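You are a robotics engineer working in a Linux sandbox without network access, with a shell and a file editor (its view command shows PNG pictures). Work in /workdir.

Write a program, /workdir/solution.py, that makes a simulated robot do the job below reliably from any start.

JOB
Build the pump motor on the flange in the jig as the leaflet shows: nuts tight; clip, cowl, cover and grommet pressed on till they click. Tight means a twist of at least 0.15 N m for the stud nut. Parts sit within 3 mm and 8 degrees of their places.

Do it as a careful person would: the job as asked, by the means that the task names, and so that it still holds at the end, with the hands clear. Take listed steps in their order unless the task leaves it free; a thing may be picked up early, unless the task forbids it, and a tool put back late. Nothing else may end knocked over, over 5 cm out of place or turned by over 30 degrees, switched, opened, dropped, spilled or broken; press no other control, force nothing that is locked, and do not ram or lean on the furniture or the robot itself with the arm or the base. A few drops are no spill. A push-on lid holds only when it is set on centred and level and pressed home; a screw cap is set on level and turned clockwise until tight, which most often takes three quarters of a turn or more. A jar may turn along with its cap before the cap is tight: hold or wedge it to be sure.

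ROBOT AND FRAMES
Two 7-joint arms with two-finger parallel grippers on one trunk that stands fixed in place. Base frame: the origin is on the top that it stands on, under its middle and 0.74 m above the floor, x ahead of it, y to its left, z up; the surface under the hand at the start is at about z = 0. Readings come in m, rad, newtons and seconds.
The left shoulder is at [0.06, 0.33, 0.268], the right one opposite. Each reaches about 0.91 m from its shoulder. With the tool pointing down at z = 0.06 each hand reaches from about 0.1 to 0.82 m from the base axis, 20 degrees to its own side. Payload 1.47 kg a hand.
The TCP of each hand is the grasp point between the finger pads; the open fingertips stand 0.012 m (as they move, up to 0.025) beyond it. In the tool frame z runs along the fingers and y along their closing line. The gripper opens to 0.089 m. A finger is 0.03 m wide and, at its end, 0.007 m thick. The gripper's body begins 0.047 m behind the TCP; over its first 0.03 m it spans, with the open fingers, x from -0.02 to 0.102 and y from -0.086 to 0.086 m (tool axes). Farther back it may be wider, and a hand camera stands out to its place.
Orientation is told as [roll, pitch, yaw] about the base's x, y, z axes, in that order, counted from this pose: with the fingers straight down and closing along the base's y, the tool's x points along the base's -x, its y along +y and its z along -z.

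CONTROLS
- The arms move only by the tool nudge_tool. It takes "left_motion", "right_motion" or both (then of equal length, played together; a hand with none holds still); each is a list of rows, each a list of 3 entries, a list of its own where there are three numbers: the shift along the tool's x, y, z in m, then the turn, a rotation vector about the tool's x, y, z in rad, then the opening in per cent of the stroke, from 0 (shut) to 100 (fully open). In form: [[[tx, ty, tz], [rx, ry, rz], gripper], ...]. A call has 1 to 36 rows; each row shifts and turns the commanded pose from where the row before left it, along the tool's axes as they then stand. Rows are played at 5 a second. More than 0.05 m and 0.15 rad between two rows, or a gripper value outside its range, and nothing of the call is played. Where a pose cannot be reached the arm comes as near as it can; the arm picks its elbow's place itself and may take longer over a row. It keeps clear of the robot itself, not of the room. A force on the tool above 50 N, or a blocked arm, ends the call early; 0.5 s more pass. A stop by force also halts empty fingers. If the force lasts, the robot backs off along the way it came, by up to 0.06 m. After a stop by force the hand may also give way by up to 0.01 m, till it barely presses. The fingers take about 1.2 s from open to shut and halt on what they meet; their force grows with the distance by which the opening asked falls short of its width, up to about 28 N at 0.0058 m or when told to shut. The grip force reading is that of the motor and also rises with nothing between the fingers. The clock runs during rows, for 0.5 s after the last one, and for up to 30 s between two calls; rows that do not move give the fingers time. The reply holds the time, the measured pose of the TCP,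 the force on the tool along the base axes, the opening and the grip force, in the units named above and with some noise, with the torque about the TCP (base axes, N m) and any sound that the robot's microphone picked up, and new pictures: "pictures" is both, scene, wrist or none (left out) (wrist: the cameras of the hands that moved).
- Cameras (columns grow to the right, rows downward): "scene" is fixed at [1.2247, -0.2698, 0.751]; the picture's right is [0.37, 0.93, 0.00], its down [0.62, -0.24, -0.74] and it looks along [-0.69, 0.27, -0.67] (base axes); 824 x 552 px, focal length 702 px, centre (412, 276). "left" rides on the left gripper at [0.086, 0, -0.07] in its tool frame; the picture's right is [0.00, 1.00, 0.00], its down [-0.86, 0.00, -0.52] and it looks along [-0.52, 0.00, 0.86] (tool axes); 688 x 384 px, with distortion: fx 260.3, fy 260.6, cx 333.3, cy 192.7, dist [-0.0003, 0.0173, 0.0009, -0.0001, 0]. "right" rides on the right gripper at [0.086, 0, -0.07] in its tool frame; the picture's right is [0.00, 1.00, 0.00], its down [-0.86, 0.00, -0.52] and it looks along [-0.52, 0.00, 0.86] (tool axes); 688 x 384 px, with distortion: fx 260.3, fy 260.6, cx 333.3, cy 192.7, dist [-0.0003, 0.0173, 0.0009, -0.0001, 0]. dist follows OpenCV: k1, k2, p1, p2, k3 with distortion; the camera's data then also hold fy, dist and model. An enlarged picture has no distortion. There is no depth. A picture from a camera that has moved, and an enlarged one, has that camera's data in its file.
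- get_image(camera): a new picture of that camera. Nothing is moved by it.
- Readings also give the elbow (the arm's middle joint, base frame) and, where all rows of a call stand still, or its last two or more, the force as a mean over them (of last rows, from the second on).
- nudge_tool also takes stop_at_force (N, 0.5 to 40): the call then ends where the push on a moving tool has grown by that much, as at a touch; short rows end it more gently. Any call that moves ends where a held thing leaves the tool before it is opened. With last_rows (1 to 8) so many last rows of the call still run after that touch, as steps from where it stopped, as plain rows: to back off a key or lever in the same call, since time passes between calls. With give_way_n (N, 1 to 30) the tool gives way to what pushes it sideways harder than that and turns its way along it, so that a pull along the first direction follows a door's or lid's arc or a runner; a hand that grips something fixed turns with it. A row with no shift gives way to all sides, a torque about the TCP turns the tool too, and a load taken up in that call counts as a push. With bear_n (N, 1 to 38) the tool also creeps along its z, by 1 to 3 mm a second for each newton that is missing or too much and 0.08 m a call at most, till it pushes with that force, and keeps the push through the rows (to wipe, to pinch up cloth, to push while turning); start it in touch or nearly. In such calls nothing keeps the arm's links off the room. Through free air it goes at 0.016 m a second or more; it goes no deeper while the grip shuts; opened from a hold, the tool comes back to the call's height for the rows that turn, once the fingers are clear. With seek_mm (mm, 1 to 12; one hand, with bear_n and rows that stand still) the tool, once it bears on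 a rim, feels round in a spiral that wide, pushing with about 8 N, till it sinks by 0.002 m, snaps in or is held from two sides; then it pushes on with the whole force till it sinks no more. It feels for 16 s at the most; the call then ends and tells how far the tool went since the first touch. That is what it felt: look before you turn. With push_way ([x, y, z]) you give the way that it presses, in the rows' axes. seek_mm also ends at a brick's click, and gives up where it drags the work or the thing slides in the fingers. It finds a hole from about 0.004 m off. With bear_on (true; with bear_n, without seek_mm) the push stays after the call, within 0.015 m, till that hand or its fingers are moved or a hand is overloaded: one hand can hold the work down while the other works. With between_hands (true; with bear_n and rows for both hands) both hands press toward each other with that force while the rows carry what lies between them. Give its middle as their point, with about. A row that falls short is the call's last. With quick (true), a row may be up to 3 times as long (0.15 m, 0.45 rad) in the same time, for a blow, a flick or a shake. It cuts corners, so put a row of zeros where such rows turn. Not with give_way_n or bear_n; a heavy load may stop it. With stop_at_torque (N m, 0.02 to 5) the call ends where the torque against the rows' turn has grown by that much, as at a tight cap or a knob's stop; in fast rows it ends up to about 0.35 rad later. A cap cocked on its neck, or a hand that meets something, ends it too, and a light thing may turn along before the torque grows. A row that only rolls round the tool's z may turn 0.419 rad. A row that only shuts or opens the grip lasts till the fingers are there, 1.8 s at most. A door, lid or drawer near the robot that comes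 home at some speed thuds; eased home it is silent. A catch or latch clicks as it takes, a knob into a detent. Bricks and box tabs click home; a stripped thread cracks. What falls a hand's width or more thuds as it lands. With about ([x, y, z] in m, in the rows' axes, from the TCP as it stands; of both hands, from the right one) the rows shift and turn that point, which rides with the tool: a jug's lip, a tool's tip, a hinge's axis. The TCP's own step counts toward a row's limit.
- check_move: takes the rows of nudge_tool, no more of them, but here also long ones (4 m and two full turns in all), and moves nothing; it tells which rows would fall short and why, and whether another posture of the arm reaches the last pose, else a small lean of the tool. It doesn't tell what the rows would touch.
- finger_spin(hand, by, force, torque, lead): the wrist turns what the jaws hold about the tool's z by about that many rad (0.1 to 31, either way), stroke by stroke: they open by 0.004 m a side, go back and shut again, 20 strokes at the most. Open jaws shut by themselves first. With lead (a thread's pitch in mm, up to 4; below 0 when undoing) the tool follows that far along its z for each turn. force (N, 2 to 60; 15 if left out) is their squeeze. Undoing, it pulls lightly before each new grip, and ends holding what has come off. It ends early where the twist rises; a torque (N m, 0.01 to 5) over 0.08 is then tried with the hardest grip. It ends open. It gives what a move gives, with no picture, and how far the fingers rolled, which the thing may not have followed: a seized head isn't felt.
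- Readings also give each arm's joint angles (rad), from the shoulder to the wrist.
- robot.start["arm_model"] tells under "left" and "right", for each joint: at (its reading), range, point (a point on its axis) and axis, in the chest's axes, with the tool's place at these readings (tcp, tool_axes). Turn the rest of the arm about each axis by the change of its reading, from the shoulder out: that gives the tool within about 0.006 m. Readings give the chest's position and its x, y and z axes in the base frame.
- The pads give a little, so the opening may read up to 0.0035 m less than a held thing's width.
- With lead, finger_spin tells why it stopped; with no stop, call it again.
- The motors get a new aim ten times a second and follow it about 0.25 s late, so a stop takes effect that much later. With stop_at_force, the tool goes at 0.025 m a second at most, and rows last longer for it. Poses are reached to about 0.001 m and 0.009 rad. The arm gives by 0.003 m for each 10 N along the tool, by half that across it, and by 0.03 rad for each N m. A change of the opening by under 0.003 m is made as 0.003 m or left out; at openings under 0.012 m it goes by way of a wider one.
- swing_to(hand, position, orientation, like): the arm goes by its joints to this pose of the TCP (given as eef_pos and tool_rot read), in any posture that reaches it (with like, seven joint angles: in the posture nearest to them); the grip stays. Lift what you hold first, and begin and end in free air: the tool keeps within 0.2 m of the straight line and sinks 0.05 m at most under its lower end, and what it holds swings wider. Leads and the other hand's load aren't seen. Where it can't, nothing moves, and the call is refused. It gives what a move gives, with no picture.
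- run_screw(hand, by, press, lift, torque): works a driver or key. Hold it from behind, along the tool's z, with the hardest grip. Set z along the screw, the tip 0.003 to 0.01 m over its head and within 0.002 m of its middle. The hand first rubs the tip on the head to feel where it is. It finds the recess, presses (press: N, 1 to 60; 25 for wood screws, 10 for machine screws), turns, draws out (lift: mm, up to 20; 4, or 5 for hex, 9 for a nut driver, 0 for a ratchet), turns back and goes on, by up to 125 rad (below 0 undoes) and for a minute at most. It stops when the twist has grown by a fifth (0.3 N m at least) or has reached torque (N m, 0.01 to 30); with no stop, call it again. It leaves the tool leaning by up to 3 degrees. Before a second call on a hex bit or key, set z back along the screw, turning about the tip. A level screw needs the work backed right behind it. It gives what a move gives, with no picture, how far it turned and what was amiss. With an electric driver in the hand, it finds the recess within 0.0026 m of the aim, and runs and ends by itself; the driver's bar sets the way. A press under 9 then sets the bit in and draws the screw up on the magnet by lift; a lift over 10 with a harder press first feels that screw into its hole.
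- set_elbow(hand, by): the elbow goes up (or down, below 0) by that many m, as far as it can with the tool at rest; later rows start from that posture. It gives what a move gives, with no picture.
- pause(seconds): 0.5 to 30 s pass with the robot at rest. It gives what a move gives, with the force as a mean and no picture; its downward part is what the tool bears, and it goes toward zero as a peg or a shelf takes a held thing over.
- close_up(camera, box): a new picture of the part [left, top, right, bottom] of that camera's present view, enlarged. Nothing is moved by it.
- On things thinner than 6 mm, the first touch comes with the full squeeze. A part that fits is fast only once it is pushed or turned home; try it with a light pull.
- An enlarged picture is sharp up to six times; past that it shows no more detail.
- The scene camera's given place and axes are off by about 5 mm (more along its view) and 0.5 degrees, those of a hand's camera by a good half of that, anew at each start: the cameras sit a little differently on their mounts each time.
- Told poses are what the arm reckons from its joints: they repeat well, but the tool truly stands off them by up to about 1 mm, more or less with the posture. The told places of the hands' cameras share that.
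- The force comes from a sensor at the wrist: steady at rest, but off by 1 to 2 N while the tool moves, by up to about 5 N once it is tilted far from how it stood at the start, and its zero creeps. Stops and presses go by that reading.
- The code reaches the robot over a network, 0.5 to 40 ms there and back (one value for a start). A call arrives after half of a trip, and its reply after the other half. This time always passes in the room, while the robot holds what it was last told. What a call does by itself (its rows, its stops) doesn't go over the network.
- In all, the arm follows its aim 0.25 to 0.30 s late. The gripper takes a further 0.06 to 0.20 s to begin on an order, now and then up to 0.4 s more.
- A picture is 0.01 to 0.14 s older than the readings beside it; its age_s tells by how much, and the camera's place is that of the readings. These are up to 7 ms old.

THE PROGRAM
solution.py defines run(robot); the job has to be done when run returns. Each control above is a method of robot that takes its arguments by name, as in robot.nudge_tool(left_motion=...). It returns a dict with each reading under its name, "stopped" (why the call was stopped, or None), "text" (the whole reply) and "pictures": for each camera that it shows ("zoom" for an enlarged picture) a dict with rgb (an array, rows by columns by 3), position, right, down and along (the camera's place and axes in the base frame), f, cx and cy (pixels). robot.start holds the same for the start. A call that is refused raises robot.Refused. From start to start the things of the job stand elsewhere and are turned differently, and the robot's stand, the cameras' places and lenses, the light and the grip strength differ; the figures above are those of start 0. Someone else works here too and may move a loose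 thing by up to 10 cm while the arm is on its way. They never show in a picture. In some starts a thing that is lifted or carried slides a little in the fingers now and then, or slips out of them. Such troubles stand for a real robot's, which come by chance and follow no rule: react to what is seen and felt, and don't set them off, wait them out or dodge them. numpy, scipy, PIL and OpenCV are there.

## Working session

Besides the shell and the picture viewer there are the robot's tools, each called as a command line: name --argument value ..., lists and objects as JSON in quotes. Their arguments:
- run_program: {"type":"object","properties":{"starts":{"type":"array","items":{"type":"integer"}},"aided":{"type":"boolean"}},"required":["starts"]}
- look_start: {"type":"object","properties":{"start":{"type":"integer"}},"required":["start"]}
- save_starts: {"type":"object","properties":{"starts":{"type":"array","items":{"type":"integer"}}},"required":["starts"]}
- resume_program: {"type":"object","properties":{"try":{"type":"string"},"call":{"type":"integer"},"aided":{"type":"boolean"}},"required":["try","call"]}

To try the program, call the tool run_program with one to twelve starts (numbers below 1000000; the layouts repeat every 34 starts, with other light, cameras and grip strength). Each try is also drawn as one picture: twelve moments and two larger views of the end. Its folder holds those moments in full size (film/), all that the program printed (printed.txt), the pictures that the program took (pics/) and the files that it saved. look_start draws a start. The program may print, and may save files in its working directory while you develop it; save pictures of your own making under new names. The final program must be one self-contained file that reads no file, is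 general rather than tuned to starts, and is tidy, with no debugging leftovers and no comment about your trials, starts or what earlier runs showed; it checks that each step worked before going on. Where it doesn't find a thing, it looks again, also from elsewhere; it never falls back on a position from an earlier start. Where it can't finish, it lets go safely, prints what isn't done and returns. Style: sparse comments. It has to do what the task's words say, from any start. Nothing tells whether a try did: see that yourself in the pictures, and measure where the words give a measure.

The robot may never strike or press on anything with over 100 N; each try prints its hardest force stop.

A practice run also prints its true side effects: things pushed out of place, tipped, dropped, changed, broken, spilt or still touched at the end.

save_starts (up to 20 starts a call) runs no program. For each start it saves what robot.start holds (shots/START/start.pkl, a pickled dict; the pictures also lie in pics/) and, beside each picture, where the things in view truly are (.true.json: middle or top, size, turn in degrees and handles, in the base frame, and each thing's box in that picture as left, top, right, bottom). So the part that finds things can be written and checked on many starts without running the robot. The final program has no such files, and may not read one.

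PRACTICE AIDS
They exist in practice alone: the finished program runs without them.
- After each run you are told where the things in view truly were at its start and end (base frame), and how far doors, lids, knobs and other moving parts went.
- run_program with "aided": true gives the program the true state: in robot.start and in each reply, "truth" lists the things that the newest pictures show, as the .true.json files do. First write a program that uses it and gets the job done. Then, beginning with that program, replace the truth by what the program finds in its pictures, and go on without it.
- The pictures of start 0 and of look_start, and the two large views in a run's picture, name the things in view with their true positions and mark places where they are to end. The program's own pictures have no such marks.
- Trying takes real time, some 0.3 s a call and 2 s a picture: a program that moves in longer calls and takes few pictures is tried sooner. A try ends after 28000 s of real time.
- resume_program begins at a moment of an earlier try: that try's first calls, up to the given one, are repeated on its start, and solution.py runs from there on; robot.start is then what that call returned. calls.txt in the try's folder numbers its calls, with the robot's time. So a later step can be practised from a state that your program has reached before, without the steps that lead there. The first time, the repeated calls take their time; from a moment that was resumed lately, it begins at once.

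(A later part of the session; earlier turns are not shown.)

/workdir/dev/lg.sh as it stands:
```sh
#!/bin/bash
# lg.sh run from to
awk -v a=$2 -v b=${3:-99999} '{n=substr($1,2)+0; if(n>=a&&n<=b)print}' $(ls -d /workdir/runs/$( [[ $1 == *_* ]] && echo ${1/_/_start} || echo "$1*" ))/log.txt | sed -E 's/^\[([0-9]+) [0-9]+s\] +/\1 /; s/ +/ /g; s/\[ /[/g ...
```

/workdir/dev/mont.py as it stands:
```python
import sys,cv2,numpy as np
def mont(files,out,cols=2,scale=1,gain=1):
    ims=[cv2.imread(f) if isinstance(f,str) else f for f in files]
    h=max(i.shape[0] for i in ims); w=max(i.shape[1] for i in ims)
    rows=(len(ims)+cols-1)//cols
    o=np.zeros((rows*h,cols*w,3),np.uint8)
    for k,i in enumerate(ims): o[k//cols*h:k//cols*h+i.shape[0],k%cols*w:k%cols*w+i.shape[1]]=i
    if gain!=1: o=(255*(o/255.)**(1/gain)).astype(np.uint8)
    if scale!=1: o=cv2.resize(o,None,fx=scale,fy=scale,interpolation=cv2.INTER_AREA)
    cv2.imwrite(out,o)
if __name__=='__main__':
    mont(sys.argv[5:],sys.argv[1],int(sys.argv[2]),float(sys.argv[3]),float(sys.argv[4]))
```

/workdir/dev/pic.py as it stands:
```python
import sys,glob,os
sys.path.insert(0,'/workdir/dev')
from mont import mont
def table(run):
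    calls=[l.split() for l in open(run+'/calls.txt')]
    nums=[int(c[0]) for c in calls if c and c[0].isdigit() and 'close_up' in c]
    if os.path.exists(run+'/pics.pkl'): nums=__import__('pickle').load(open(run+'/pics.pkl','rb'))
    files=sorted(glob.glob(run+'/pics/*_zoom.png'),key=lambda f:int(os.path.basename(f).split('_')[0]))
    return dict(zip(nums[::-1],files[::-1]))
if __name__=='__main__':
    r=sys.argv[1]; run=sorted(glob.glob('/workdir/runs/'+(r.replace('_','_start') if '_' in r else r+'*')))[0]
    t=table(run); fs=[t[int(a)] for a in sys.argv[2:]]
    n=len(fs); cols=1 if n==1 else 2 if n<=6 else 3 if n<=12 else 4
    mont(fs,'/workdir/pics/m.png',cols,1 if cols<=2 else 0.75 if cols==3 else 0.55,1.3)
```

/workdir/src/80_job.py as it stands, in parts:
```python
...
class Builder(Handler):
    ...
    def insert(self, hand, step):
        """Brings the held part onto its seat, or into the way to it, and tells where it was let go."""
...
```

```bash
cd /workdir && W=165 dev/lg.sh 023_3 848 873 | cut -d' ' -f1,5- ; echo; W=165 dev/lg.sh 023_3 941 948| cut -d' ' -f1,5-; echo;  W=175 dev/lg.sh 023_3 1316 1331| cut -d' ' -f1,5-
```

```text
848 p [409.7 4.9 141.8] err [0.71 -0.52 0.2] a [0.3 0.2 -0.6] F [0.3 1.1 0.] w 20.5/28N T [-0.16 0.05 -0.01]
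849 p [409.4 4.7 124.8] err [0.41 -0.72 0.2] a [0.3 0.2 -0.6] F [0.4 1. 0.2] w 20.5/28N T [-0.14 0.06 -0.01]
849 76.2]
851 p [409.4 4.7 124.9] err [0.41 -0.72 0.3] a [0.2 0.2 -0.4] F [0.5 1.1 0.4] w 24.8/0N T [-0.14 0.08 -0.01]
852 p [409. 4.6 146.6] err [0.01 -0.82 0.59] a [0.2 0.2 -0.4] F [0.2 0.8 -0.1] w 24.8/0N T [-0.1 0.04 -0.02]
853 p [409.7 4.7 195.4] err [0.71 -0.72 1.08] a [0.3 0.1 -0.4] F [0.1 1. 0.2] w 24.8/0N T [-0.14 0.02 -0.02]
854 p [409.5 4.5 195.] err [0.51 -0.92 0.68] a [0.2 0.2 -0.4] F [0.2 1. -0.1] w 0.0/23N T [-0.14 0.03 -0.02]
855 p [409.3 4.7 235.5] err [0.31 -0.09 0.14] a [-0.1 0.1 -0.3] F [0.7 0.9 -0.1] w 0.0/23N T [-0.11 0.11 -0.01]
856 p [409.2 5.2 142.4] err [0.21 0.41 -0.16] a [-0.2 0.2 -0.3] F [0.7 1.1 0.] w 0.0/22N T [-0.16 0.11 -0.01]
857 p [409.5 5.1 125.] err [0.51 0.31 13.64] a [-0.2 0.2 -0.3] F [0.7 0.8 0.4] w 0.0/22N T [-0.12 0.11 -0.02] TOUCH12
858 p [409.3 4.9 124.9] err [0.95 1.03 4.15] a [0.3 -0.3 0.2] F [0.7 2.2 5.3] w 0.0/22N T [-0.13 0.1 -0.01]
859 p [409.3 4.9 124.8] err [2.08 1.44 8.08] a [0.3 -0.6 0.1] F [0.2 -0.4 11.9] w 0.0/22N T [-0.2 0.15 0.]
860 p [409.2 4.9 124.7] err [3.16 3.1 12.42] a [0.6 -0.7 0.1] F [0.1 0.6 17.5] w 0.0/22N T [-0.18 0.15 -0.01]
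861 p [409. 4.7 124.6] err [4.21 4.06 16.66] a [0.7 -1. 0.1] F [1. 0.8 20.4] w 0.0/22N T [-0.21 0.19 -0.01]
862 p [408.3 4.4 124.8] err [4.2 4.77 21.06] a [0.9 -1.1 0.1] F [-2.6 -1.4 32.2] w 0.0/22N T [-0.21 0.22 0.]
863 p [408. 3.9 124.7] err [5.79 5.91 25.4] a [0.9 -1.3 0.1] F [-2.5 -1.4 37.5] w 0.0/22N T [-0.26 0.26 0.03]
864 p [407.9 3.9 124.7] err [7.27 7.18 29.74] a [1.2 -1.4 0.2] F [-4.5 -3.9 47.1] w 0.0/22N T [-0.37 0.37 -0.16]
865 p [407.9 3.6 124.5] err [7.98 7.75 29.32] a [1.5 -1.6 0.6] F [-0.8 -0.9 43.5] w 0.0/23N T [-0.33 0.26 0.06]
866 p [407.7 3.5 124.5] err [8.46 8.6 30.2] a [1.5 -2. 0.2] F [-1.9 -0.1 47.6] w 0.0/22N T [-0.26 0.27 -0.04]
866 63.14] force 47.6 clicks 0
867 p [407.7 3.5 125.] err [0. 0. 0.5] a [0.2 -0.4 0.2] F [0.9 1.3 2.8] w 0.0/22N T [-0.09 0.01 -0.02]
868 p [406.7 3. 149.4] err [-1. -0.5 -0.1] a [0.1 -0.2 0.1] F [0.6 1.2 0.] w 0.0/23N T [-0.17 0.09 -0.03]
869 p [406.3 5. 149.8] err [-1.4 1.5 0.3] a [0.3 -0.3 0.4] F [0.1 4.7 -0.3] w 39.6/0N T [-0.12 0.04 0.]
870 [-9.53 -54.32 64.06] 62
871 p [406.9 2.7 193.5] err [-0.8 -0.8 -0.13] a [0.2 -0.3 0.1] F [0.5 0.8 0.1] w 40.0/0N T [-0.11 0.06 -0.01] heard: pop
871 871
871 tilt 0.0 51.2 12.87 0.05
872 p [354.7 453.9 369.7] err [-0.04 -0.81 -0.3] a [0.2 0.2 -0.1] F [0.2 0.5 0.4] w 88.9/0N T [-0.06 0.06 0.01]
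873 p [407. 2.6 193.1] err [-0.7 -0.9 -0.53] a [0.1 -0.2 0.1] F [0.3 1.1 0.] w 62.6/0N T [-0.15 0.04 -0.02]

941 [0.69 -0.21 -0.22] [0.1 0.11 -0.] slide 0.77 swing 0.65
942 p [400.1 5.6 143.8] err [0.04 0.85 -0.15] a [0. 0.3 -0.4] F [0.3 0.5 0.] w 18.0/27N T [-0.04 0.07 0.02]
943 p [400.8 4.7 139.8] err [0.74 -0.05 3.85] a [0. 0.3 -0.4] F [0. 0.9 0.8] w 18.0/28N T [-0.05 0.09 0.02] TOUCH4
944 p [400.8 4.9 139.7] err [1.24 -1.05 4.24] a [-0.2 -0.3 0.] F [0.5 -0.3 5.9] w 18.0/28N T [-0.01 0.12 0.02]
945 p [400.6 5. 139.6] err [1.99 -1.53 7.68] a [-0.4 -0.5 0.1] F [0.4 0.6 12.7] w 18.0/28N T [0.04 0.11 0.02]
946 p [400.5 5. 139.6] err [1.72 -1.47 7.25] a [-0.4 -0.4 0.1] F [1.1 0.3 10.9] w 18.0/28N T [-0.02 0.1 0.03]
947 p [400. 5.7 139.7] err [-0.5 0.7 0.1] a [-0. -0.1 0.] F [1. -0.7 0.3] w 18.0/28N T [-0.08 0.06 0.02]
947 107.76]
948 p [399.6 6. 142.5] err [-0.9 1. -1.1] a [0.1 -0. 0.1] F [0.3 0.4 0.] w 18.0/28N T [-0.03 0.08 0.02]

1316 p [398.1 4.9 142.7] err [-1.2 -0.5 -0.8] a [0.1 -0. 0.1] F [0.3 0.6 -0.2] w 17.6/28N T [-0.07 0.06 0.02]
1317 [0.13 -0.17 -0.03] [0.09 0.04 -0.] slide 0.49 swing 0.56
1318 p [398.5 3.4 143.3] err [0.56 0.36 0.4] a [-0. 0.1 -0.] F [0.6 1.4 0.4] w 17.6/28N T [-0.07 0.04 0.01]
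1319 p [398.7 3.2 143.2] err [0.76 0.16 8.3] a [-0. 0.1 -0.2] F [0.4 1.2 0.3] w 17.6/28N T [-0.1 0.07 0.01] TOUCH3
1320 p [398.7 3.4 143.] err [1.26 -0.76 4.08] a [-0.2 -0.3 0.1] F [1.6 1.1 5.9] w 17.6/28N T [-0.09 0.06 0.02]
1321 p [399.2 5.5 139.2] err [2.37 0.43 3.98] a [-0.2 -0.3 0.1] F [5.6 -0.5 1.4] w 17.6/28N T [-0.09 -0.12 0.02] heard: snap
1322 p [399.7 5.3 138.4] err [1.76 -0.27 6.3] a [-0.2 -0.4 0.1] F [0.7 1.6 9.4] w 17.6/28N T [-0.02 0.14 0.03]
1323 p [399.7 5.3 138.4] err [2.19 -0.83 8.12] a [-0.3 -0.5 -0.] F [-1. 3.1 13.6] w 17.6/28N T [0.02 0.2 0.02]
1324 p [399.7 5.4 138.4] err [2.63 -1.24 7.92] a [-0.3 -0.6 -0.1] F [0. 1.8 12.5] w 17.6/28N T [-0.06 0.17 0.02]
1325 p [399.8 5.2 138.4] err [0.1 -0.2 0.] a [-0.1 -0.2 -0.1] F [1. -0.2 0.5] w 17.6/28N T [-0.09 0.06 0.03]
1325 107.5]
1326 p [399.8 5.6 138.4] err [0.1 0.2 -4.] a [-0.1 -0.2 -0.1] F [4.2 -2.6 -7.2] w 17.6/28N T [-0.15 0.02 0.04]
1327 [-0.82 -0.19 0.78] [0.01 0.67 0.] slide 0.8 swing 1.03
1328 p [399.2 4.3 147.3] err [-0.72 0.62 3.63] a [-0. 0.1 0.1] F [0.2 0.5 -0.3] w 17.6/28N T [-0.05 0.04 0.01] heard: pop
1329 p [400.3 3.5 142.7] err [0.38 -0.18 7.03] a [-0.1 0.1 0.] F [0.1 0.5 0.9] w 17.6/28N T [-0.05 0.07 0.02] TOUCH4
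1330 p [400.1 3.8 142.6] err [1. -0.75 4.14] a [-0.1 -0.2 0.1] F [2.1 -0.2 5.9] w 17.6/28N T [-0.04 0.11 0.01]
1331 p [400.3 3.8 142.4] err [1.3 -1.43 7.03] a [-0.3 -0.2 0.] F [2.1 -0.5 10.5] w 17.6/28N T [-0.01 0.25 0.01]
```

```bash
cd /workdir && python3 dev/pic.py 023_3 850 870 899 919 940 949
```

```text
(no output)
```

View /workdir/pics/m.png

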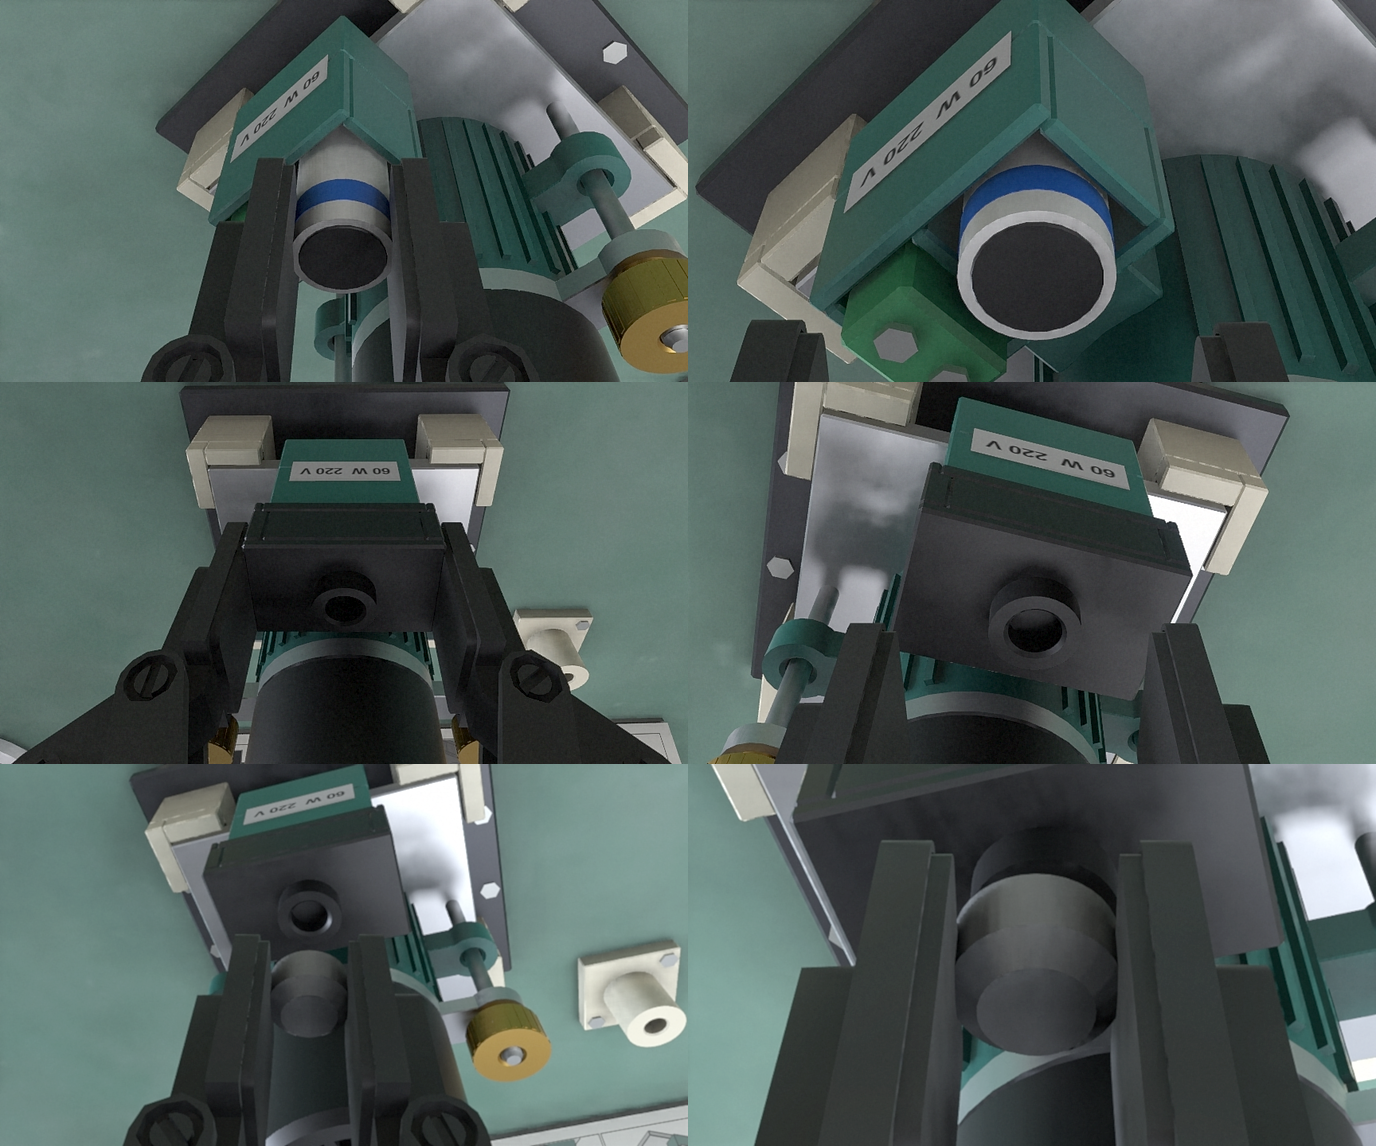

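```bash
cd /workdir && W=165 dev/lg.sh 023_3 309 346 | cut -d' ' -f1,5- | awk 'NR<12 || NR>24'; echo; W=175 dev/lg.sh 023_1 79 116| cut -d' ' -f1,2,5-
```

```text
309 [-0.13 -0.34 -0.39] [0.05 0.13 -0.12] slide 0.77 swing 0.47
310 p [399.3 -49.9 181.9] err [-0.42 -0.58 -0.24] a [-0. 0.1 0.2] F [0.1 0.1 -0.5] w 54.0/27N T [0. 0.02 0.]
311 p [399.9 -49.2 136.5] err [0.19 0.12 6.36] a [0.1 -0. 0.1] F [0.1 0.5 0.8] w 54.0/27N T [-0.03 0. -0.01] TOUCH27
312 p [399.7 -49.5 136.4] err [1.03 0.49 3.9] a [0.4 -0.3 0.2] F [-0.2 1.5 5.8] w 54.0/27N T [0.04 -0.02 -0.01]
313 p [399.6 -49.3 135.7] err [2.1 0.82 6.36] a [0.5 -0.6 0.1] F [0.4 0.3 9.6] w 54.0/27N T [-0.03 -0.01 -0.01]
314 p [399.2 -49.6 135.3] err [1.9 0.7 6.98] a [0.4 -0.6 0.1] F [0.1 -0.1 10.8] w 54.0/27N T [-0.07 0. -0.01]
315 p [399.3 -49.5 135.3] err [2.12 0.99 7.41] a [0.3 -0.6 0.2] F [0.3 -0.1 10.7] w 54.0/27N T [-0.06 0.01 -0.01]
316 p [399.2 -50.4 135.7] err [-0.1 -0.9 0.4] a [0. -0. -0.2] F [2.5 1.8 -0.3] w 54.0/27N T [0. -0.07 0.08]
316 101.56]
317 p [399.5 -50. 136.9] err [-0.22 -0.68 -0.8] a [0.3 -0. -0.1] F [1.7 2.3 -1.8] w 54.0/27N T [0. -0.02 0.12]
318 p [399.9 -49.9 135.4] err [0.18 -0.58 5.26] a [0.2 0. -0.2] F [0. 0.4 0.8] w 54.0/27N T [-0.01 0.04 0.02] TOUCH4
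330 101.36]
332 p [398.9 -50.2 135.4] err [-0.3 -0.1 0.1] a [0.3 -0.3 -0.1] F [0. 0.3 0.2] w 58.0/0N T [-0.04 0.01 0.]
333 p [398.8 -50.1 151.] err [-0.4 0. -0.29] a [0.3 -0.2 -0.2] F [0.1 0.5 0.4] w 58.0/0N T [-0.06 0.01 -0.01]
334 p [398.5 -50.9 184.3] err [-0.7 -0.8 0.18] a [0.3 -0.2 -0.1] F [0. 0.3 0.] w 58.0/0N T [-0.05 0. -0.01]
335 p [398.6 -50.9 184.2] err [-0.6 -0.8 0.08] a [0.3 -0.2 -0.1] F [0.1 0.3 -0.1] w 20.2/0N T [-0.04 0.01 -0.01]
336 p [400. -49.6 213.1] err [0.22 0.1 1.02] a [-0. -0.2 -0.1] F [0.4 0.4 0.2] w 20.2/0N T [-0.06 0.07 -0.01]
337 p [399.5 -49.8 150.6] err [-0.3 -0.12 -0.94] a [-0.1 0.1 -0.] F [0.2 0.5 0.4] w 20.2/0N T [-0.08 0.02 -0.02]
338 p [399.3 -48.9 146.1] err [-0.5 0.78 16.93] a [0. 0.2 -0.] F [0.1 0.1 1.1] w 20.2/0N T [-0.04 0.04 -0.01] TOUCH5
339 p [399.1 -49.4 145.9] err [1.02 0.63 3.95] a [0.3 -0.3 0.] F [-0.2 1. 6.5] w 20.2/0N T [0.05 0.09 -0.01]
340 p [399.1 -49.1 145.7] err [2.29 1.33 7.83] a [0.4 -0.5 -0.1] F [-0.3 -0.3 12.9] w 20.5/1N T [-0.07 0.07 0.]
341 p [399.3 -49.6 145.] err [3.76 2. 11.4] a [0.5 -0.8 -0.2] F [-0.7 0.1 18.3] w 20.9/1N T [-0.05 0.07 -0.01]
342 p [398.5 -49.6 142.4] err [4.53 2.68 13.08] a [0.6 -0.9 0.2] F [0.8 -0.1 20.8] w 20.9/1N T [-0.09 0.04 -0.01]
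343 p [397.4 -50.9 140.6] err [3.85 2.21 15.34] a [0.4 -0.7 0.3] F [-5.1 -3.3 28.2] w 21.6/3N T [-0.19 0.33 -0.07]
344 p [397.1 -51.7 140.7] err [6.99 3.91 20.96] a [1. -1.3 0.2] F [-2.8 -2. 35.5] w 18.7/4N T [-0.15 0.17 -0.01]
345 p [396.8 -51.9 140.7] err [7.87 4.35 22.23] a [1.1 -1.5 0.2] F [-0.3 -2.3 34.6] w 18.7/4N T [-0.07 0.08 0.03]
346 p [396.8 -51.9 140.6] err [7.91 5.23 23.53] a [1.2 -1.5 -0.] F [-2.2 -1.7 38.1] w 19.1/4N T [-0.1 0.15 -0.01]
346 95.43] force 37.7 clicks 0

79 confirm 0.66] [476.86 -158.51 -0.01] moved [0.2 0.83 -0.01]
79 survey
79 STATE 79
79 take tilt 0.0 26 13.33 0.15
80 r p [399.9 -50.2 299.9] err [-0.18 0.17 -0.09] a [-0.2 -0.1 -0.2] F [-0.3 -0.1 0.] w 38.3/0N T [0. -0.04 0.02]
81 r p [352.6 -157.8 175.7] err [0.25 -0.45 -0.31] a [0.2 0.1 -0.3] F [-0.1 0. 0.3] w 38.3/0N T [-0.01 0.01 0.01]
82 confirm 0.55] [352.52 -157.12 0.06] moved [0.16 0.22 0.05]
83 r p [352.1 -157.4 40.4] err [-0.42 -0.28 0.3] a [-0.3 -0.1 0.4] F [-0.3 0. -0.1] w 38.3/0N T [0.02 -0.05 0.01]
84 confirm 0.62] [352.42 -156.79 0.01] moved [-0.1 0.33 -0.05]
85 r p [352.5 -157. 40.4] err [0.08 -0.21 0.] a [-0.2 -0.2 0.4] F [-0.4 -0.2 0.2] w 38.3/0N T [0.03 -0.04 0.01]
86 r p [352.5 -156.9 28.6] err [0.08 -0.11 0.78] a [-0.2 -0.1 0.4] F [-0.2 0. 0.3] w 38.3/0N T [0.01 -0.03 0.03]
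87 r p [352.5 -156.9 28.6] err [0.08 -0.11 0.78] a [-0.2 -0.2 0.4] F [-0.2 -0.2 0.3] w 26.1/28N T [0. -0.05 0.02]
88 held [-0.02 -0.16 -0.01] [0. -0. -0.] slide 0.79 swing 0.29
89 r p [352.4 -157.1 40.3] err [-0.02 -0.31 0.48] a [-0.3 -0.1 0.4] F [0.1 0. -0.3] w 26.1/28N T [0. 0.01 0.02]
90 r p [352. -157.2 47.7] err [-0.42 -0.41 -0.12] a [-0.2 -0.2 0.4] F [-0.1 0. -0.1] w 26.1/28N T [0. -0.02 0.01]
91 held [0.06 -0.36 -0.41] [0.06 -0.03 0.] slide 0.51 swing 0.27
92 r p [351.7 -157.1 117.2] err [-0.72 -0.31 -61.09] a [-0.2 -0.2 0.4] F [-0.2 0. -0.2] w 0.0/21N T [-0.01 -0.02 0.02] stopped in row 5 (right hand): the held thing lef
92 TROUBLE slipped out of the right hand
93 r p [352.1 -156.9 174.3] err [0.4 0.2 0.02] a [0. 0. 0.] F [-0.1 0. 0.] w 0.0/20N T [0. -0.01 0.]
94 r p [352.1 -157. 174.2] err [0.4 0.1 -0.08] a [0. 0. 0.] F [-0.1 0. -0.1] w 50.2/0N T [-0.01 0. 0.]
94 take tilt 0.0 26 13.65 0.15
95 r p [352.1 -157. 174.2] err [0.4 0.1 -0.08] a [0. 0. 0.] F [-0.1 0. -0.1] w 38.0/0N T [0. 0. 0.01]
96 r p [668.1 -107.1 176.6] err [0.33 -0.13 0.56] a [-0.1 0.1 0.2] F [-0.1 0. 0.1] w 38.0/0N T [-0.02 0. 0.01]
97 confirm 0.65] [666.58 -106.77 0.11] moved [-1.21 0.2 0.07]
98 r p [666.2 -106.3 39.4] err [-0.38 0.47 -0.76] a [0.1 -0.1 -0.3] F [-0.1 -0.1 0.3] w 38.0/0N T [0.03 -0.01 0.02]
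99 confirm 0.66] [666.71 -106.23 0.61] moved [0.14 0.53 0.5]
100 r p [666.2 -106.5 39.1] err [-0.51 -0.27 -0.3] a [0.2 -0.1 0.1] F [-0.3 -0.2 -0.1] w 38.0/0N T [0.03 -0.03 0.01]
101 r p [667.6 -106.7 29.1] err [0.89 -0.47 0.68] a [-0.1 0.2 0.2] F [-0.1 -0.1 0.2] w 38.0/0N T [0.03 -0.02 0.02]
102 r p [667.2 -105.8 29.4] err [0.49 0.43 0.98] a [-0.1 0.2 0.2] F [-0.3 0.4 0.5] w 25.7/28N T [0.01 -0.03 0.02]
103 held [0.68 0.05 0.09] [0. 0. 0.] slide 1.64 swing 0.21
104 r p [667.4 -106.1 40.6] err [0.69 0.13 0.18] a [-0.1 0.2 0.2] F [0. 0. -0.2] w 25.7/28N T [0. 0.02 0.02]
105 r p [667. -106. 48.2] err [0.29 0.23 -0.22] a [-0.2 0.3 0.2] F [-0.3 -0.2 -0.3] w 25.7/28N T [0.03 -0.04 0.02]
106 held [-0.25 -0.47 -0.11] [0.1 -0.04 0.] slide 1.39 swing 0.3
107 r p [667.2 -105.3 179.] err [0.49 0.93 0.] a [-0.2 0.2 0.2] F [-0.2 -0.1 -0.6] w 25.7/29N T [0.01 -0.01 0.02]
107 insert 43.0 camera 135.22 merit 5.52
108 r p [398.8 -49.5 173.7] err [-0.41 0.23 -0.49] a [0.1 0.2 -0.] F [0.1 0. -0.2] w 25.7/28N T [0.01 0.03 0.01]
109 r p [400.1 -49.9 97.5] err [0.89 -0.18 0.72] a [-0.1 -0.3 -0.2] F [-0.2 -0.1 -0.2] w 25.7/28N T [0.01 -0.03 0.02]
110 jig 0.05 -0.09] 0.01
111 held [0.13 0.56 1.04] [-0.4 0.12 -0.] slide 2.3 swing 0.2
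112 r p [399. -49.4 78.6] err [-0.43 -0.03 -0.13] a [0. 0.1 0.4] F [-0.2 -0.1 0.] w 25.7/28N T [0.01 -0.03 0.02]
113 r p [399.3 -49.8 75.1] err [-0.13 -0.43 2.37] a [-0.1 0.2 0.4] F [0.1 -0.1 0.5] w 25.7/28N T [0.01 0.01 0.01] TOUCH4
114 r p [399.2 -49.8 75.1] err [1.07 1.07 3.82] a [0.2 -0.2 0.] F [-0.3 0. 6.9] w 25.7/28N T [-0.04 0.04 0.01]
115 r p [399.1 -49.9 75.] err [1.99 1.7 6.54] a [0.2 -0.4 0.1] F [-0.7 -0.3 10.2] w 25.7/28N T [-0.02 0.04 0.02]
116 r p [399.1 -49.9 75.] err [2.57 2.07 7.67] a [0.2 -0.4 0.1] F [-1.6 -0.9 12.3] w 25.7/28N T [-0.05 0.04 0.03]
```

```bash
cd /workdir && W=175 dev/lg.sh 023_1 117 300 | grep -v '^[0-9]* [lr] t' | head -70; W=200 dev/lg.sh 023_1 280 292
```

```text
118 lowered [0.32 0.44 45.27]
120 held bearing 0.89 [-0.26 -0.13 -0.06] [-0.07 -0.09 0.] slide 2.13 swing 0.31
122 lowered [0.27 -0.18 45.33]
124 held bearing 0.89 [-0.09 0.01 -0.07] [0. 0.08 -0.] slide 2.03 swing 0.27
126 lowered [1.1 -0.77 45.59]
128 held bearing 0.87 [0.01 -0.35 -0.11] [-0.05 0.12 -0.] slide 1.94 swing 0.3
130 lowered [0.84 0.19 45.6]
132 held bearing 0.86 [0.07 0.05 0.1] [0.12 -0.05 0.] slide 2.06 swing 0.19
134 lowered [-0.28 0.39 45.4]
136 held bearing 0.85 [0.16 0.51 -0.15] [0.2 -0.92 0.] slide 2.05 swing 0.94
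142 lowered [-0.8 0.29 45.77]
144 held bearing 0.86 [-0.38 -0.75 0.29] [0.17 -1.58 0.01] slide 2.19 swing 2.53
152 lowered [-0.99 -0.95 45.03]
154 held bearing 0.89 [0.05 0.46 0.06] [0.02 -0.11 0.] slide 2.23 swing 2.64
155 TROUBLE the bearing does not go in
156 set down bearing [275. 100. 27.81]
168 take bearing right tilt 0.0 26 13.83 0.15
174 confirm bearing [0.09 0.08] [272.95 102.27 0.03] moved [-2.46 2.44 0.03]
174 TROUBLE the bearing is not where it was
176 try bearing 0.53
177 confirm bearing [0.03 0.04] [243.34 47.69 0.] moved [-1.76 1.02 0.]
177 try bearing 0.51
178 confirm bearing [0.01 0.] [-258.46 -204.3 0.05] moved [-2.96 -0.45 0.05]
178 try bearing 0.51
179 confirm bearing [0.01 0.01] [410.67 409.37 0.01] moved [-3.03 1.5 0.01]
179 try bearing 0.49
180 confirm bearing [0.01 0.] [193.27 396.81 -0.08] moved [-0.59 -9.01 -0.08]
182 try bearing 0.63
183 confirm bearing [0.56 0.57] [353.49 -157.07 0.03] moved [-0.18 0.36 0.03]
183 try bearing 0.53
184 confirm bearing [0.01 0.] [291.48 396.29 -0.08] moved [-0.12 -8.42 -0.08]
184 try bearing 0.5
185 confirm bearing [0.01 0.] [488.99 395.78 -0.07] moved [-0.4 -8.03 -0.07]
187 try bearing 0.58
188 confirm bearing [0.07 0.07] [307.24 153.09 0.01] moved [-0.86 1.42 0.01]
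188 try bearing 0.52
189 confirm bearing [0.04 0.02] [330.73 64.08 -0.03] moved [2.64 -5.91 -0.03]
189 try bearing 0.51
190 confirm bearing [0.01 0.] [175.75 393.82 -0.12] moved [4.46 -10.94 -0.12]
190 try bearing 0.49
191 confirm bearing [0.02 0.01] [537.31 409.49 0.03] moved [-1.88 3.56 0.03]
193 try bearing 0.52
194 confirm bearing [0.02 0.02] [218.33 130.04 0.02] moved [-3.97 -0.3 0.02]
194 try bearing 0.51
195 confirm bearing [0.05 0.06] [243.9 45.54 0.02] moved [-0.44 -0.12 0.02]
195 try bearing 0.49
196 confirm bearing [0.01 0.01] [-260.15 -83.72 0.03] moved [-3.56 4.57 0.03]
201 try bearing 0.51
202 confirm bearing [0.01 0.01] [433.42 397.24 -0.07] moved [-2.12 -10.08 -0.07]
202 try bearing 0.5
203 confirm bearing [0.02 0.02] [803.49 408.43 0.] moved [-1.19 1.22 0.]
209 try bearing 0.48
210 confirm bearing [0.01 0.01] [339.13 409.46 0.03] moved [-3.38 4.33 0.03]
210 try bearing 0.48
211 confirm bearing [0. 0.01] [-259.11 -195.54 0.02] moved [-4.04 5.97 0.02]
211 try bearing 0.47
212 confirm bearing [0.01 0.] [125.04 397.88 -0.08] moved [2.11 -8.94 -0.08]
212 try bearing 0.46
213 confirm bearing [0.03 0.04] [218.37 129.83 0.01] moved [-2.72 -0.84 0.01]
215 try bearing 0.53
216 confirm bearing [0.03 0.03] [243.38 47.55 0.] moved [-0.73 1.3 0.]
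216 try bearing 0.48
217 confirm bearing [0.01 0.] [293.79 399.52 -0.05] moved [3.7 -7.95 -0.05]
217 try bearing 0.47
218 confirm bearing [0.01 0.] [417.67 399.7 -0.05] moved [0.52 -8.01 -0.05]
218 try bearing 0.47
219 confirm bearing [0.01 0.01] [694.33 409.71 -0.01] moved [-4.18 3.27 -0.01]
221 try bearing 0.49
222 confirm bearing [0.01 0.] [526.11 399.6 -0.05] moved [1.93 -7.99 -0.05]
222 try bearing 0.47
280 l t 224.3 p [352. -156.8 39.2] err [-0.31 0.77 -0.9] a [-0.3 0.1 -0.1] F [-0.2 -0.2 0.2] w 38.3/0N T [0.03 -0.04 0.]
281 l t 225.3 p [352.4 -158.1 28.2] err [0.09 -0.53 0.24] a [-0.3 0.1 -0.1] F [0. -0.1 0.1] w 38.3/0N T [0.02 0. 0.01]
282 l t 226.7 p [352.5 -158.2 28.3] err [0.19 -0.63 0.34] a [-0.3 0.1 0.4] F [0. -0.1 0.5] w 26.1/28N T [0. -0.05 0.01]
283 held bearing 0.87 [0.11 -0.33 -0.] [0. 0. -0.] slide 0.75 swing 0.31
284 l t 228.3 p [352.2 -157.6 40.2] err [-0.11 -0.03 0.24] a [-0.3 0.1 0.4] F [-0.2 -0.2 -0.4] w 26.1/28N T [0.03 -0.04 0.]
285 l t 229.0 p [352.5 -157.8 48.3] err [0.19 -0.23 0.34] a [-0.2 0.1 0.4] F [0. -0.1 -0.5] w 26.1/28N T [0.02 -0.01 0.]
286 held bearing 0.86 [0.31 0.14 -0.06] [0.09 0.04 0.] slide 0.43 swing 0.32
287 l t 231.4 p [352.3 -158.2 177.8] err [-0.01 -0.63 0.05] a [0.3 0. 0.5] F [0. 0. 0.] w 26.1/27N T [0.01 -0.01 -0.01]
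287 insert bearing release 44.0 camera 135.41 merit 5.36
288 l t 233.0 p [400.2 -49.9 223.4] err [-0.08 0.53 0.1] a [0.1 0.1 0.] F [0.1 -0.4 -0.2] w 25.7/28N T [0.05 0. 0.01]
289 l t 233.7 p [400.4 -49.9 223.4] err [0.11 0.54 50.08] a [0.1 0.2 -0.1] F [-0.1 -0.3 0.1] w 0.0/23N T [0.04 -0.02 0.] heard: thud stopped (left hand): the held thing left the tool
289 TROUBLE the bearing slipped out of the left hand
290 l t 235.3 p [400.3 -49.9 223.1] err [-0.1 0. -0.3] a [0. 0. 0.] F [0.3 -0.1 0.1] w 50.2/0N T [0.02 0.03 -0.01]
291 try bearing 0.51
292 confirm bearing [0. 0.01] [134.48 391.82 -0.1] moved [10.51 -10.96 -0.1]
292 try bearing 0.5
```

View /workdir/runs/023_start1/film.png

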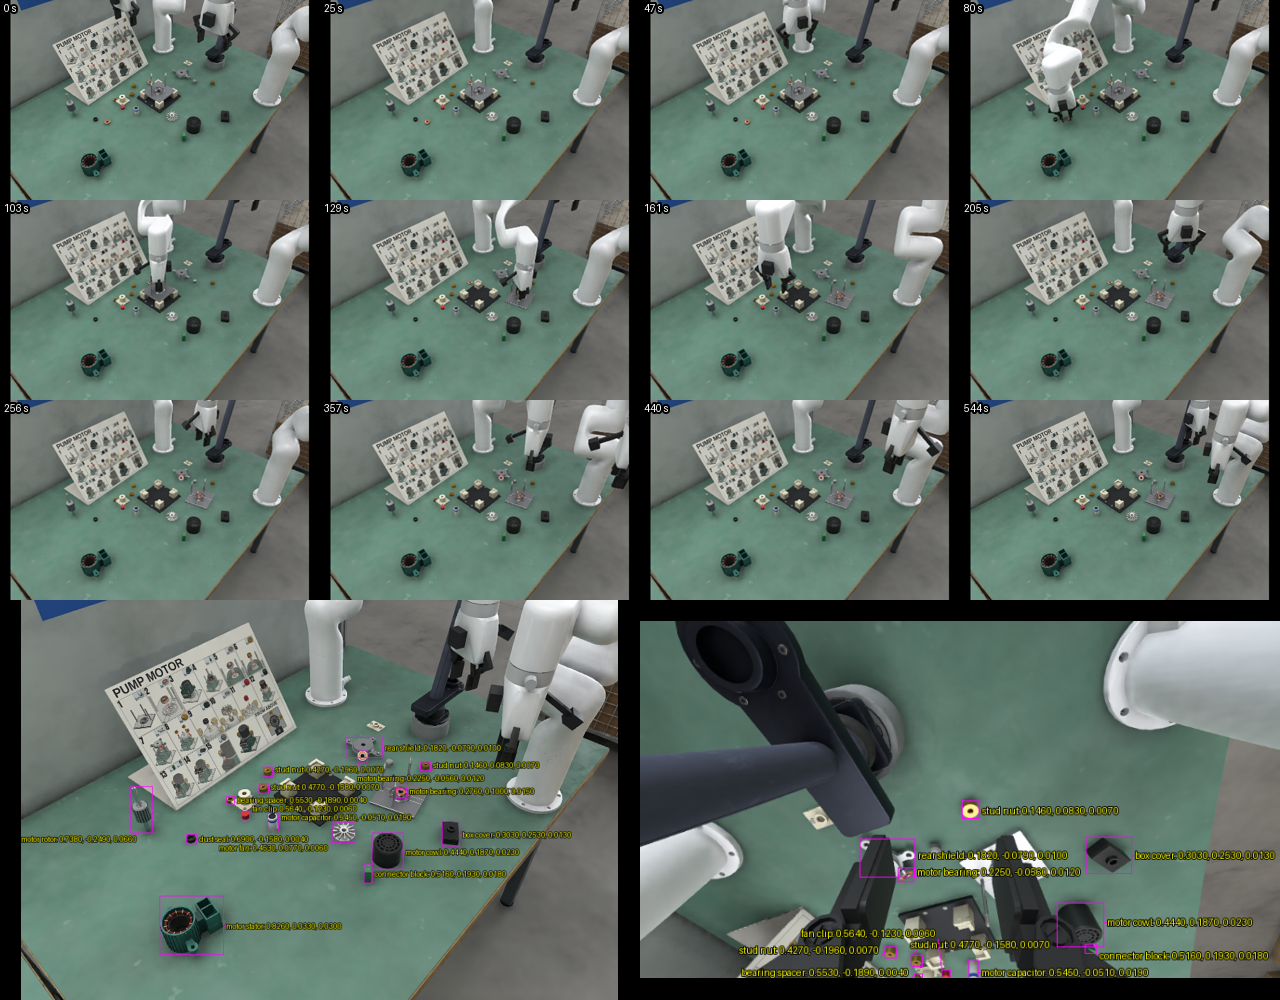

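```bash
cd /workdir; W=200 dev/lg.sh 023_7 394 450 | cut -c1-175 | grep -v 'jig \|STATE' | head -75; echo; W=200 dev/lg.sh 023_5 0 30 | cut -c1-110
```

```text
394 l t 547.4 p [610.4 135.5 45.2] err [0.07 -0.17 -0.35] a [0.3 -0.3 -0.2] F [0.6 -0.6 0.1] w 21.3/28N T [0.09 0.08 0.]
395 l t 548.1 p [609.8 135.7 53.3] err [-0.53 0.03 -0.25] a [0.3 -0.3 -0.2] F [0.5 -0.7 0.] w 21.3/28N T [0.11 0.07 0.01]
396 held nut 0.93 [-0.33 0. -0.03] [-0.01 -0.25 0.] slide 0.58 swing 0.48
397 l t 549.3 p [609.4 135.8 97.2] err [-0.93 0.13 -0.57] a [0.2 -0.2 -0.2] F [0.5 -0.4 -0.2] w 21.3/28N T [0.07 0.07 0.01]
397 insert nut release 108.0 camera -15.24 merit 6.44
398 l t 551.2 p [452.3 50.5 307.3] err [-0.57 0.12 0.25] a [0. 0.1 -0.] F [0.7 -0.7 -0.3] w 21.3/28N T [0.1 0.09 0.01]
399 l t 552.6 p [452.6 50.4 197.] err [-0.27 0.02 -0.05] a [0.1 0.2 -0.] F [0.5 -0.7 0.2] w 0.0/20N T [0.11 0.06 0.01] heard: thud stopped (left hand): the held thing left the
399 TROUBLE the nut slipped out of the left hand
400 l t 554.1 p [452.7 50.5 197.1] err [0.1 0.1 0.1] a [0. 0. 0.] F [0.7 -0.8 0.2] w 50.0/0N T [0.12 0.08 0.01]
400 take nut left tilt 0.0 22.2 15.05 0.06
401 r t 555.9 p [280.7 -424.1 369.2] err [-0.45 -0.64 -0.8] a [0. -0.2 -0.] F [0.9 0.4 0.] w 39.5/0N T [-0.06 0.14 0.]
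402 l t 557.1 p [452.5 50.2 197.] err [-0.1 -0.2 0.] a [0. 0. 0.] F [0.5 -0.8 0.3] w 34.0/0N T [0.12 0.06 0.01]
403 l t 558.2 p [369.1 -63.8 90.3] err [0.06 -0.63 -0.06] a [-0. -0. -0.2] F [0.5 -1.2 0.3] w 34.0/0N T [0.17 0.08 0.01]
404 confirm nut [0.77 0.77] [369.14 -62.43 -0.34] moved [0.1 0.75 -0.11]
405 l t 559.3 p [369.1 -61.1 45.9] err [-0.04 1.33 -0.12] a [0.2 0. -0.] F [0.3 -0.5 0.3] w 34.0/0N T [0.08 0.04 0.01]
406 confirm nut [0.78 0.78] [368.92 -61.9 -0.62] moved [-0.22 0.52 -0.28]
407 l t 560.1 p [369.2 -62.7 45.8] err [0.28 -0.8 -0.1] a [0.1 -0.1 -0.] F [0.6 -0.9 0.1] w 34.0/0N T [0.13 0.08 0.01]
408 l t 561.2 p [368.1 -61.6 33.4] err [-0.82 0.3 0.1] a [0.2 0. -0.] F [0.4 -1. 0.3] w 34.0/0N T [0.15 0.06 0.02]
409 l t 562.5 p [368.2 -61.6 33.6] err [-0.72 0.3 0.3] a [-0.3 0.3 -0.] F [0.3 -1.1 0.5] w 22.0/28N T [0.14 0.08 0.01]
410 held nut 0.86 [-0.04 0.86 -0.04] [0. -0. -0.] slide 0.83 swing 0.4
411 l t 564.0 p [368.2 -61.6 45.7] err [-0.72 0.3 0.4] a [-0.3 0.3 -0.] F [0.6 -0.9 0.] w 22.0/28N T [0.14 0.07 0.01]
412 l t 564.7 p [368.5 -61.5 53.3] err [-0.42 0.4 -0.] a [-0.3 0.3 -0.] F [0.5 -1. 0.2] w 22.0/28N T [0.15 0.07 0.]
413 held nut 0.86 [-0.34 -0.32 -0.03] [0.06 -0.22 -0.] slide 0.45 swing 0.51
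414 l t 565.9 p [368.4 -61.6 98.9] err [-0.52 0.3 0.76] a [-0.3 0.3 -0.] F [0.6 -0.9 0.2] w 22.0/28N T [0.13 0.07 0.]
414 insert nut release 108.0 camera -15.01 merit 6.55
415 l t 567.3 p [453.2 50.4 198.6] err [0.23 -0.26 0.93] a [0. -0.1 -0.] F [0.6 -0.8 -0.1] w 22.0/28N T [0.11 0.06 0.]
416 l t 568.3 p [452.5 50.6 178.] err [-0.48 -0.05 -0.55] a [-0.1 0. -0.] F [0.5 -0.7 0.] w 22.0/28N T [0.11 0.06 0.]
418 held nut 0.89 [0.28 -0.4 -0.06] [-0.1 -0.05 -0.] slide 0.77 swing 0.45
419 l t 569.3 p [453.6 50. 159.5] err [0.5 0.12 -0.53] a [-0.1 0. 0.] F [0.3 -0.8 -0.2] w 22.0/28N T [0.12 0.04 0.01]
420 l t 571.5 p [452.9 50. 150.9] err [-0.2 0.12 9.38] a [-0.1 0. 0.] F [0.4 -0.8 0.7] w 22.0/28N T [0.09 0.04 0.02] TOUCH8
421 l t 572.2 p [452.9 50. 150.6] err [0.68 -0.53 2.21] a [-0.1 -0.1 -0.] F [1. -1.2 3.] w 22.0/28N T [0.09 0.07 0.02]
422 l t 573.0 p [453.1 50.3 150.2] err [0.92 -0.32 2.74] a [-0.1 -0.1 -0.1] F [0.2 -1. 4.8] w 22.0/28N T [0.12 0.08 0.02]
423 l t 573.7 p [453.1 50.3 150.2] err [0.98 -0.21 2.73] a [-0.1 -0.1 -0.1] F [0.3 -0.8 4.7] w 22.0/28N T [0.1 0.1 0.02]
424 l t 574.5 p [453.2 50.3 150.5] err [0.1 0. 0.3] a [-0. 0.1 -0.3] F [-0.9 -2.3 1.6] w 22.0/28N T [0.07 0.1 0.02]
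424 lowered [-45.99 0.32 116.97]
426 l t 575.9 p [453.6 50.8 150.3] err [0.5 0.5 0.1] a [-0. 0.1 -0.3] F [0.6 -0.8 0.3] w 25.6/0N T [0.11 0.06 0.]
427 l t 576.8 p [453.3 51.1 163.7] err [0.2 0.8 0.3] a [-0. 0.1 -0.3] F [0.5 -0.7 0.] w 25.6/0N T [0.1 0.07 0.01]
428 l t 577.6 p [453.3 51. 173.4] err [0.2 0.7 0.22] a [-0. 0.1 -0.3] F [0.7 -0.9 0.1] w 25.6/0N T [0.13 0.1 0.01]
429 l t 578.7 p [453.2 51. 173.3] err [0.1 0.7 0.12] a [-0. 0.1 -0.3] F [0.7 -0.7 0.2] w 33.6/0N T [0.1 0.09 0.01]
430 l t 579.6 p [453.4 49.8 198.1] err [-0.49 -0.05 0.06] a [0.1 -0. -0.1] F [0.6 -0.6 0.4] w 33.6/0N T [0.09 0.08 0.01]
431 l t 580.6 p [453.7 49.7 164.8] err [-0.21 -0.14 -0.09] a [0.1 0.1 -0.1] F [0.4 -0.7 0.7] w 33.6/0N T [0.09 0.06 0.]
432 gauge 0.44 [-45.85 0.43 117.03]
432 TROUBLE a nut is not on its stud
433 l t 581.7 p [453.7 50. 185.5] err [-0.21 0.16 -0.25] a [0.1 -0. -0.1] F [0.5 -0.7 0.1] w 33.6/0N T [0.1 0.06 0.01]
434 l t 582.8 p [453.6 50. 185.4] err [-0.31 0.16 -0.35] a [0.1 -0. -0.1] F [0.5 -0.5 0.2] w 49.6/0N T [0.08 0.06 0.01]
436 l t 585.7 p [499.9 49.9 300.2] err [-0.01 0.17 0.75] a [-0.3 0. -0.] F [0.6 -0.7 0.1] w 49.6/0N T [0.09 0.09 0.01]
437 try nut 0.79
438 confirm nut [0.42 0.4] [231.6 -28.13 -0.08] moved [0.98 -0.03 -0.08]
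438 take nut left tilt 0.0 22.2 13.05 0.06
439 l t 587.6 p [499.9 49.8 299.4] err [-0.01 0.07 -0.05] a [-0.3 0. -0.2] F [0.6 -0.8 0.1] w 34.4/0N T [0.1 0.09 0.01]
440 l t 589.3 p [231.3 -28.5 90.6] err [-0.3 -0.37 0.24] a [-0. -0.1 -0.1] F [0.3 -0.9 0.1] w 34.4/0N T [0.12 0.03 0.]
441 confirm nut [0.34 0.31] [229.99 -28.74 -0.17] moved [-1.61 -0.61 -0.09]
442 l t 590.3 p [229.9 -28.4 46.5] err [-0.09 0.34 0.3] a [0. 0.1 -0.1] F [0.7 -0.8 0.3] w 34.4/0N T [0.1 0.1 0.01]
443 confirm nut [0.34 0.33] [230.66 -27.4 -0.42] moved [0.67 1.34 -0.26]
444 l t 591.1 p [230.6 -27.8 46.5] err [-0.06 -0.4 0.] a [-0.1 0. -0.1] F [0.6 -0.6 0.3] w 34.4/0N T [0.08 0.08 0.]
445 l t 592.2 p [230.7 -27.7 34.1] err [0.04 -0.3 0.6] a [-0.1 0. -0.1] F [0.4 -0.8 0.2] w 34.4/0N T [0.11 0.04 0.01]
446 l t 593.6 p [231.1 -28. 35.5] err [0.44 -0.6 2.] a [-0.1 0. -0.] F [0.7 0.4 5.6] w 13.7/28N T [0.15 0.13 0.]
447 l t 595.2 p [230.9 -27.8 35.4] err [0.24 -0.4 1.9] a [-0.1 0. -0.1] F [0.4 -0.8 0.3] w 34.8/0N T [0.11 0.05 0.01]
447 TROUBLE the fingers missed the nut
448 l t 596.5 p [230.4 -26.9 86.5] err [-0.26 0.5 0.06] a [-0.1 0. -0.1] F [0.4 -1. 0.2] w 34.8/0N T [0.13 0.05 0.]
449 l t 597.7 p [230.5 -27.1 86.7] err [-0.16 0.3 0.26] a [-0.1 0. -0.1] F [0.4 -0.9 0.] w 49.6/0N T [0.12 0.05 0.]
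450 try nut 0.77

3 leaflet [0.47 -0.25] -176.27 wall 0.25
4 r t 3.1 p [361.9 -149.2 560.] err [0.09 -0.49 0.14] a [-0. -0.2 -0.] F [-0.1 0.2 0.] w 88.8/0N T [-0.03 -0.0
5 r t 4.8 p [97.1 -112.3 616.1] err [-0.5 -0.12 0.53] a [0.1 -0.1 0.1] F [0. 0. 0.2] w 88.8/0N T [0.02 -0.02 0
6 r t 6.4 p [3.4 -278.1 639.8] err [0.41 -0.29 -0.15] a [0.2 0.2 -0.1] F [-0.1 -0.1 -0.1] w 88.8/0N T [0.03 -0
7 r t 8.4 p [-175.6 -113.9 369.7] err [0.6 -0.22 -0.3] a [-0.1 0.1 0.3] F [0.1 0. -0.2] w 88.8/0N T [0.02 0.01
8 l t 10.0 p [464.1 -23.8 174.5] err [0.04 -0.68 -0.5] a [0.1 0.2 -0.3] F [-0.2 -0.1 -0.1] w 88.8/0N T [-0.01 
11 l t 12.2 p [540.4 -36.9 175.] err [0.14 0.04 0.] a [-0. 0.1 0.3] F [-0.2 -0.1 0.1] w 88.8/0N T [0. -0.02 -0
14 l t 14.4 p [497.4 -87.1 174.6] err [0.04 0.03 -0.4] a [0. 0.1 0.2] F [0.1 -0.1 -0.2] w 88.8/0N T [0. 0.02 -
17 l t 16.7 p [457.3 -51.1 175.3] err [0.22 0.08 0.3] a [0. 0. 0.3] F [-0.1 0.1 0.2] w 88.8/0N T [-0.02 -0.01 
19 calibrated left 4 0.79 [500.12 -50.86 -0.] 179.76 [-0.45 -0.46 -3.47] [-1.46 -4.28 3.96]
19 leaflet [0.48 -0.25] -176.65 wall 0.25
20 l t 20.1 p [50.3 10.9 369.8] err [-0.39 0.59 -0.2] a [0.1 -0.2 -0.2] F [0. 0.1 0.] w 88.8/0N T [-0.03 0. 0.
```

```bash
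cd /workdir && python3 - <<'E'
import sys; sys.path.insert(0,'dev')
from pic import table
t=table('/workdir/runs/023_start7'); print([k for k in sorted(t) if k>395])
E
ls runs/023_start7/film | head -20; ls runs/023_start5/film
```

```text
[396, 404, 406, 410, 413, 417, 418, 425, 432, 435, 437, 438, 441, 443, 450, 451, 453, 454, 457, 459, 462, 463, 466, 468, 469, 471, 472, 475, 477, 481, 496, 498, 499, 502]
00_0s.png
01_26s.png
02_49s.png
03_72s.png
04_96s.png
05_126s.png
06_170s.png
07_213s.png
08_265s.png
09_328s.png
10_537s.png
11_645s.png
00_0s.png
01_0s.png
02_6s.png
03_6s.png
04_6s.png
05_12s.png
06_12s.png
07_20s.png
08_20s.png
09_20s.png
10_20s.png
11_20s.png
```

```bash
cd /workdir && python3 dev/pic.py 023_7 417 425 432 435 443 481
```

```text
(no output)
```

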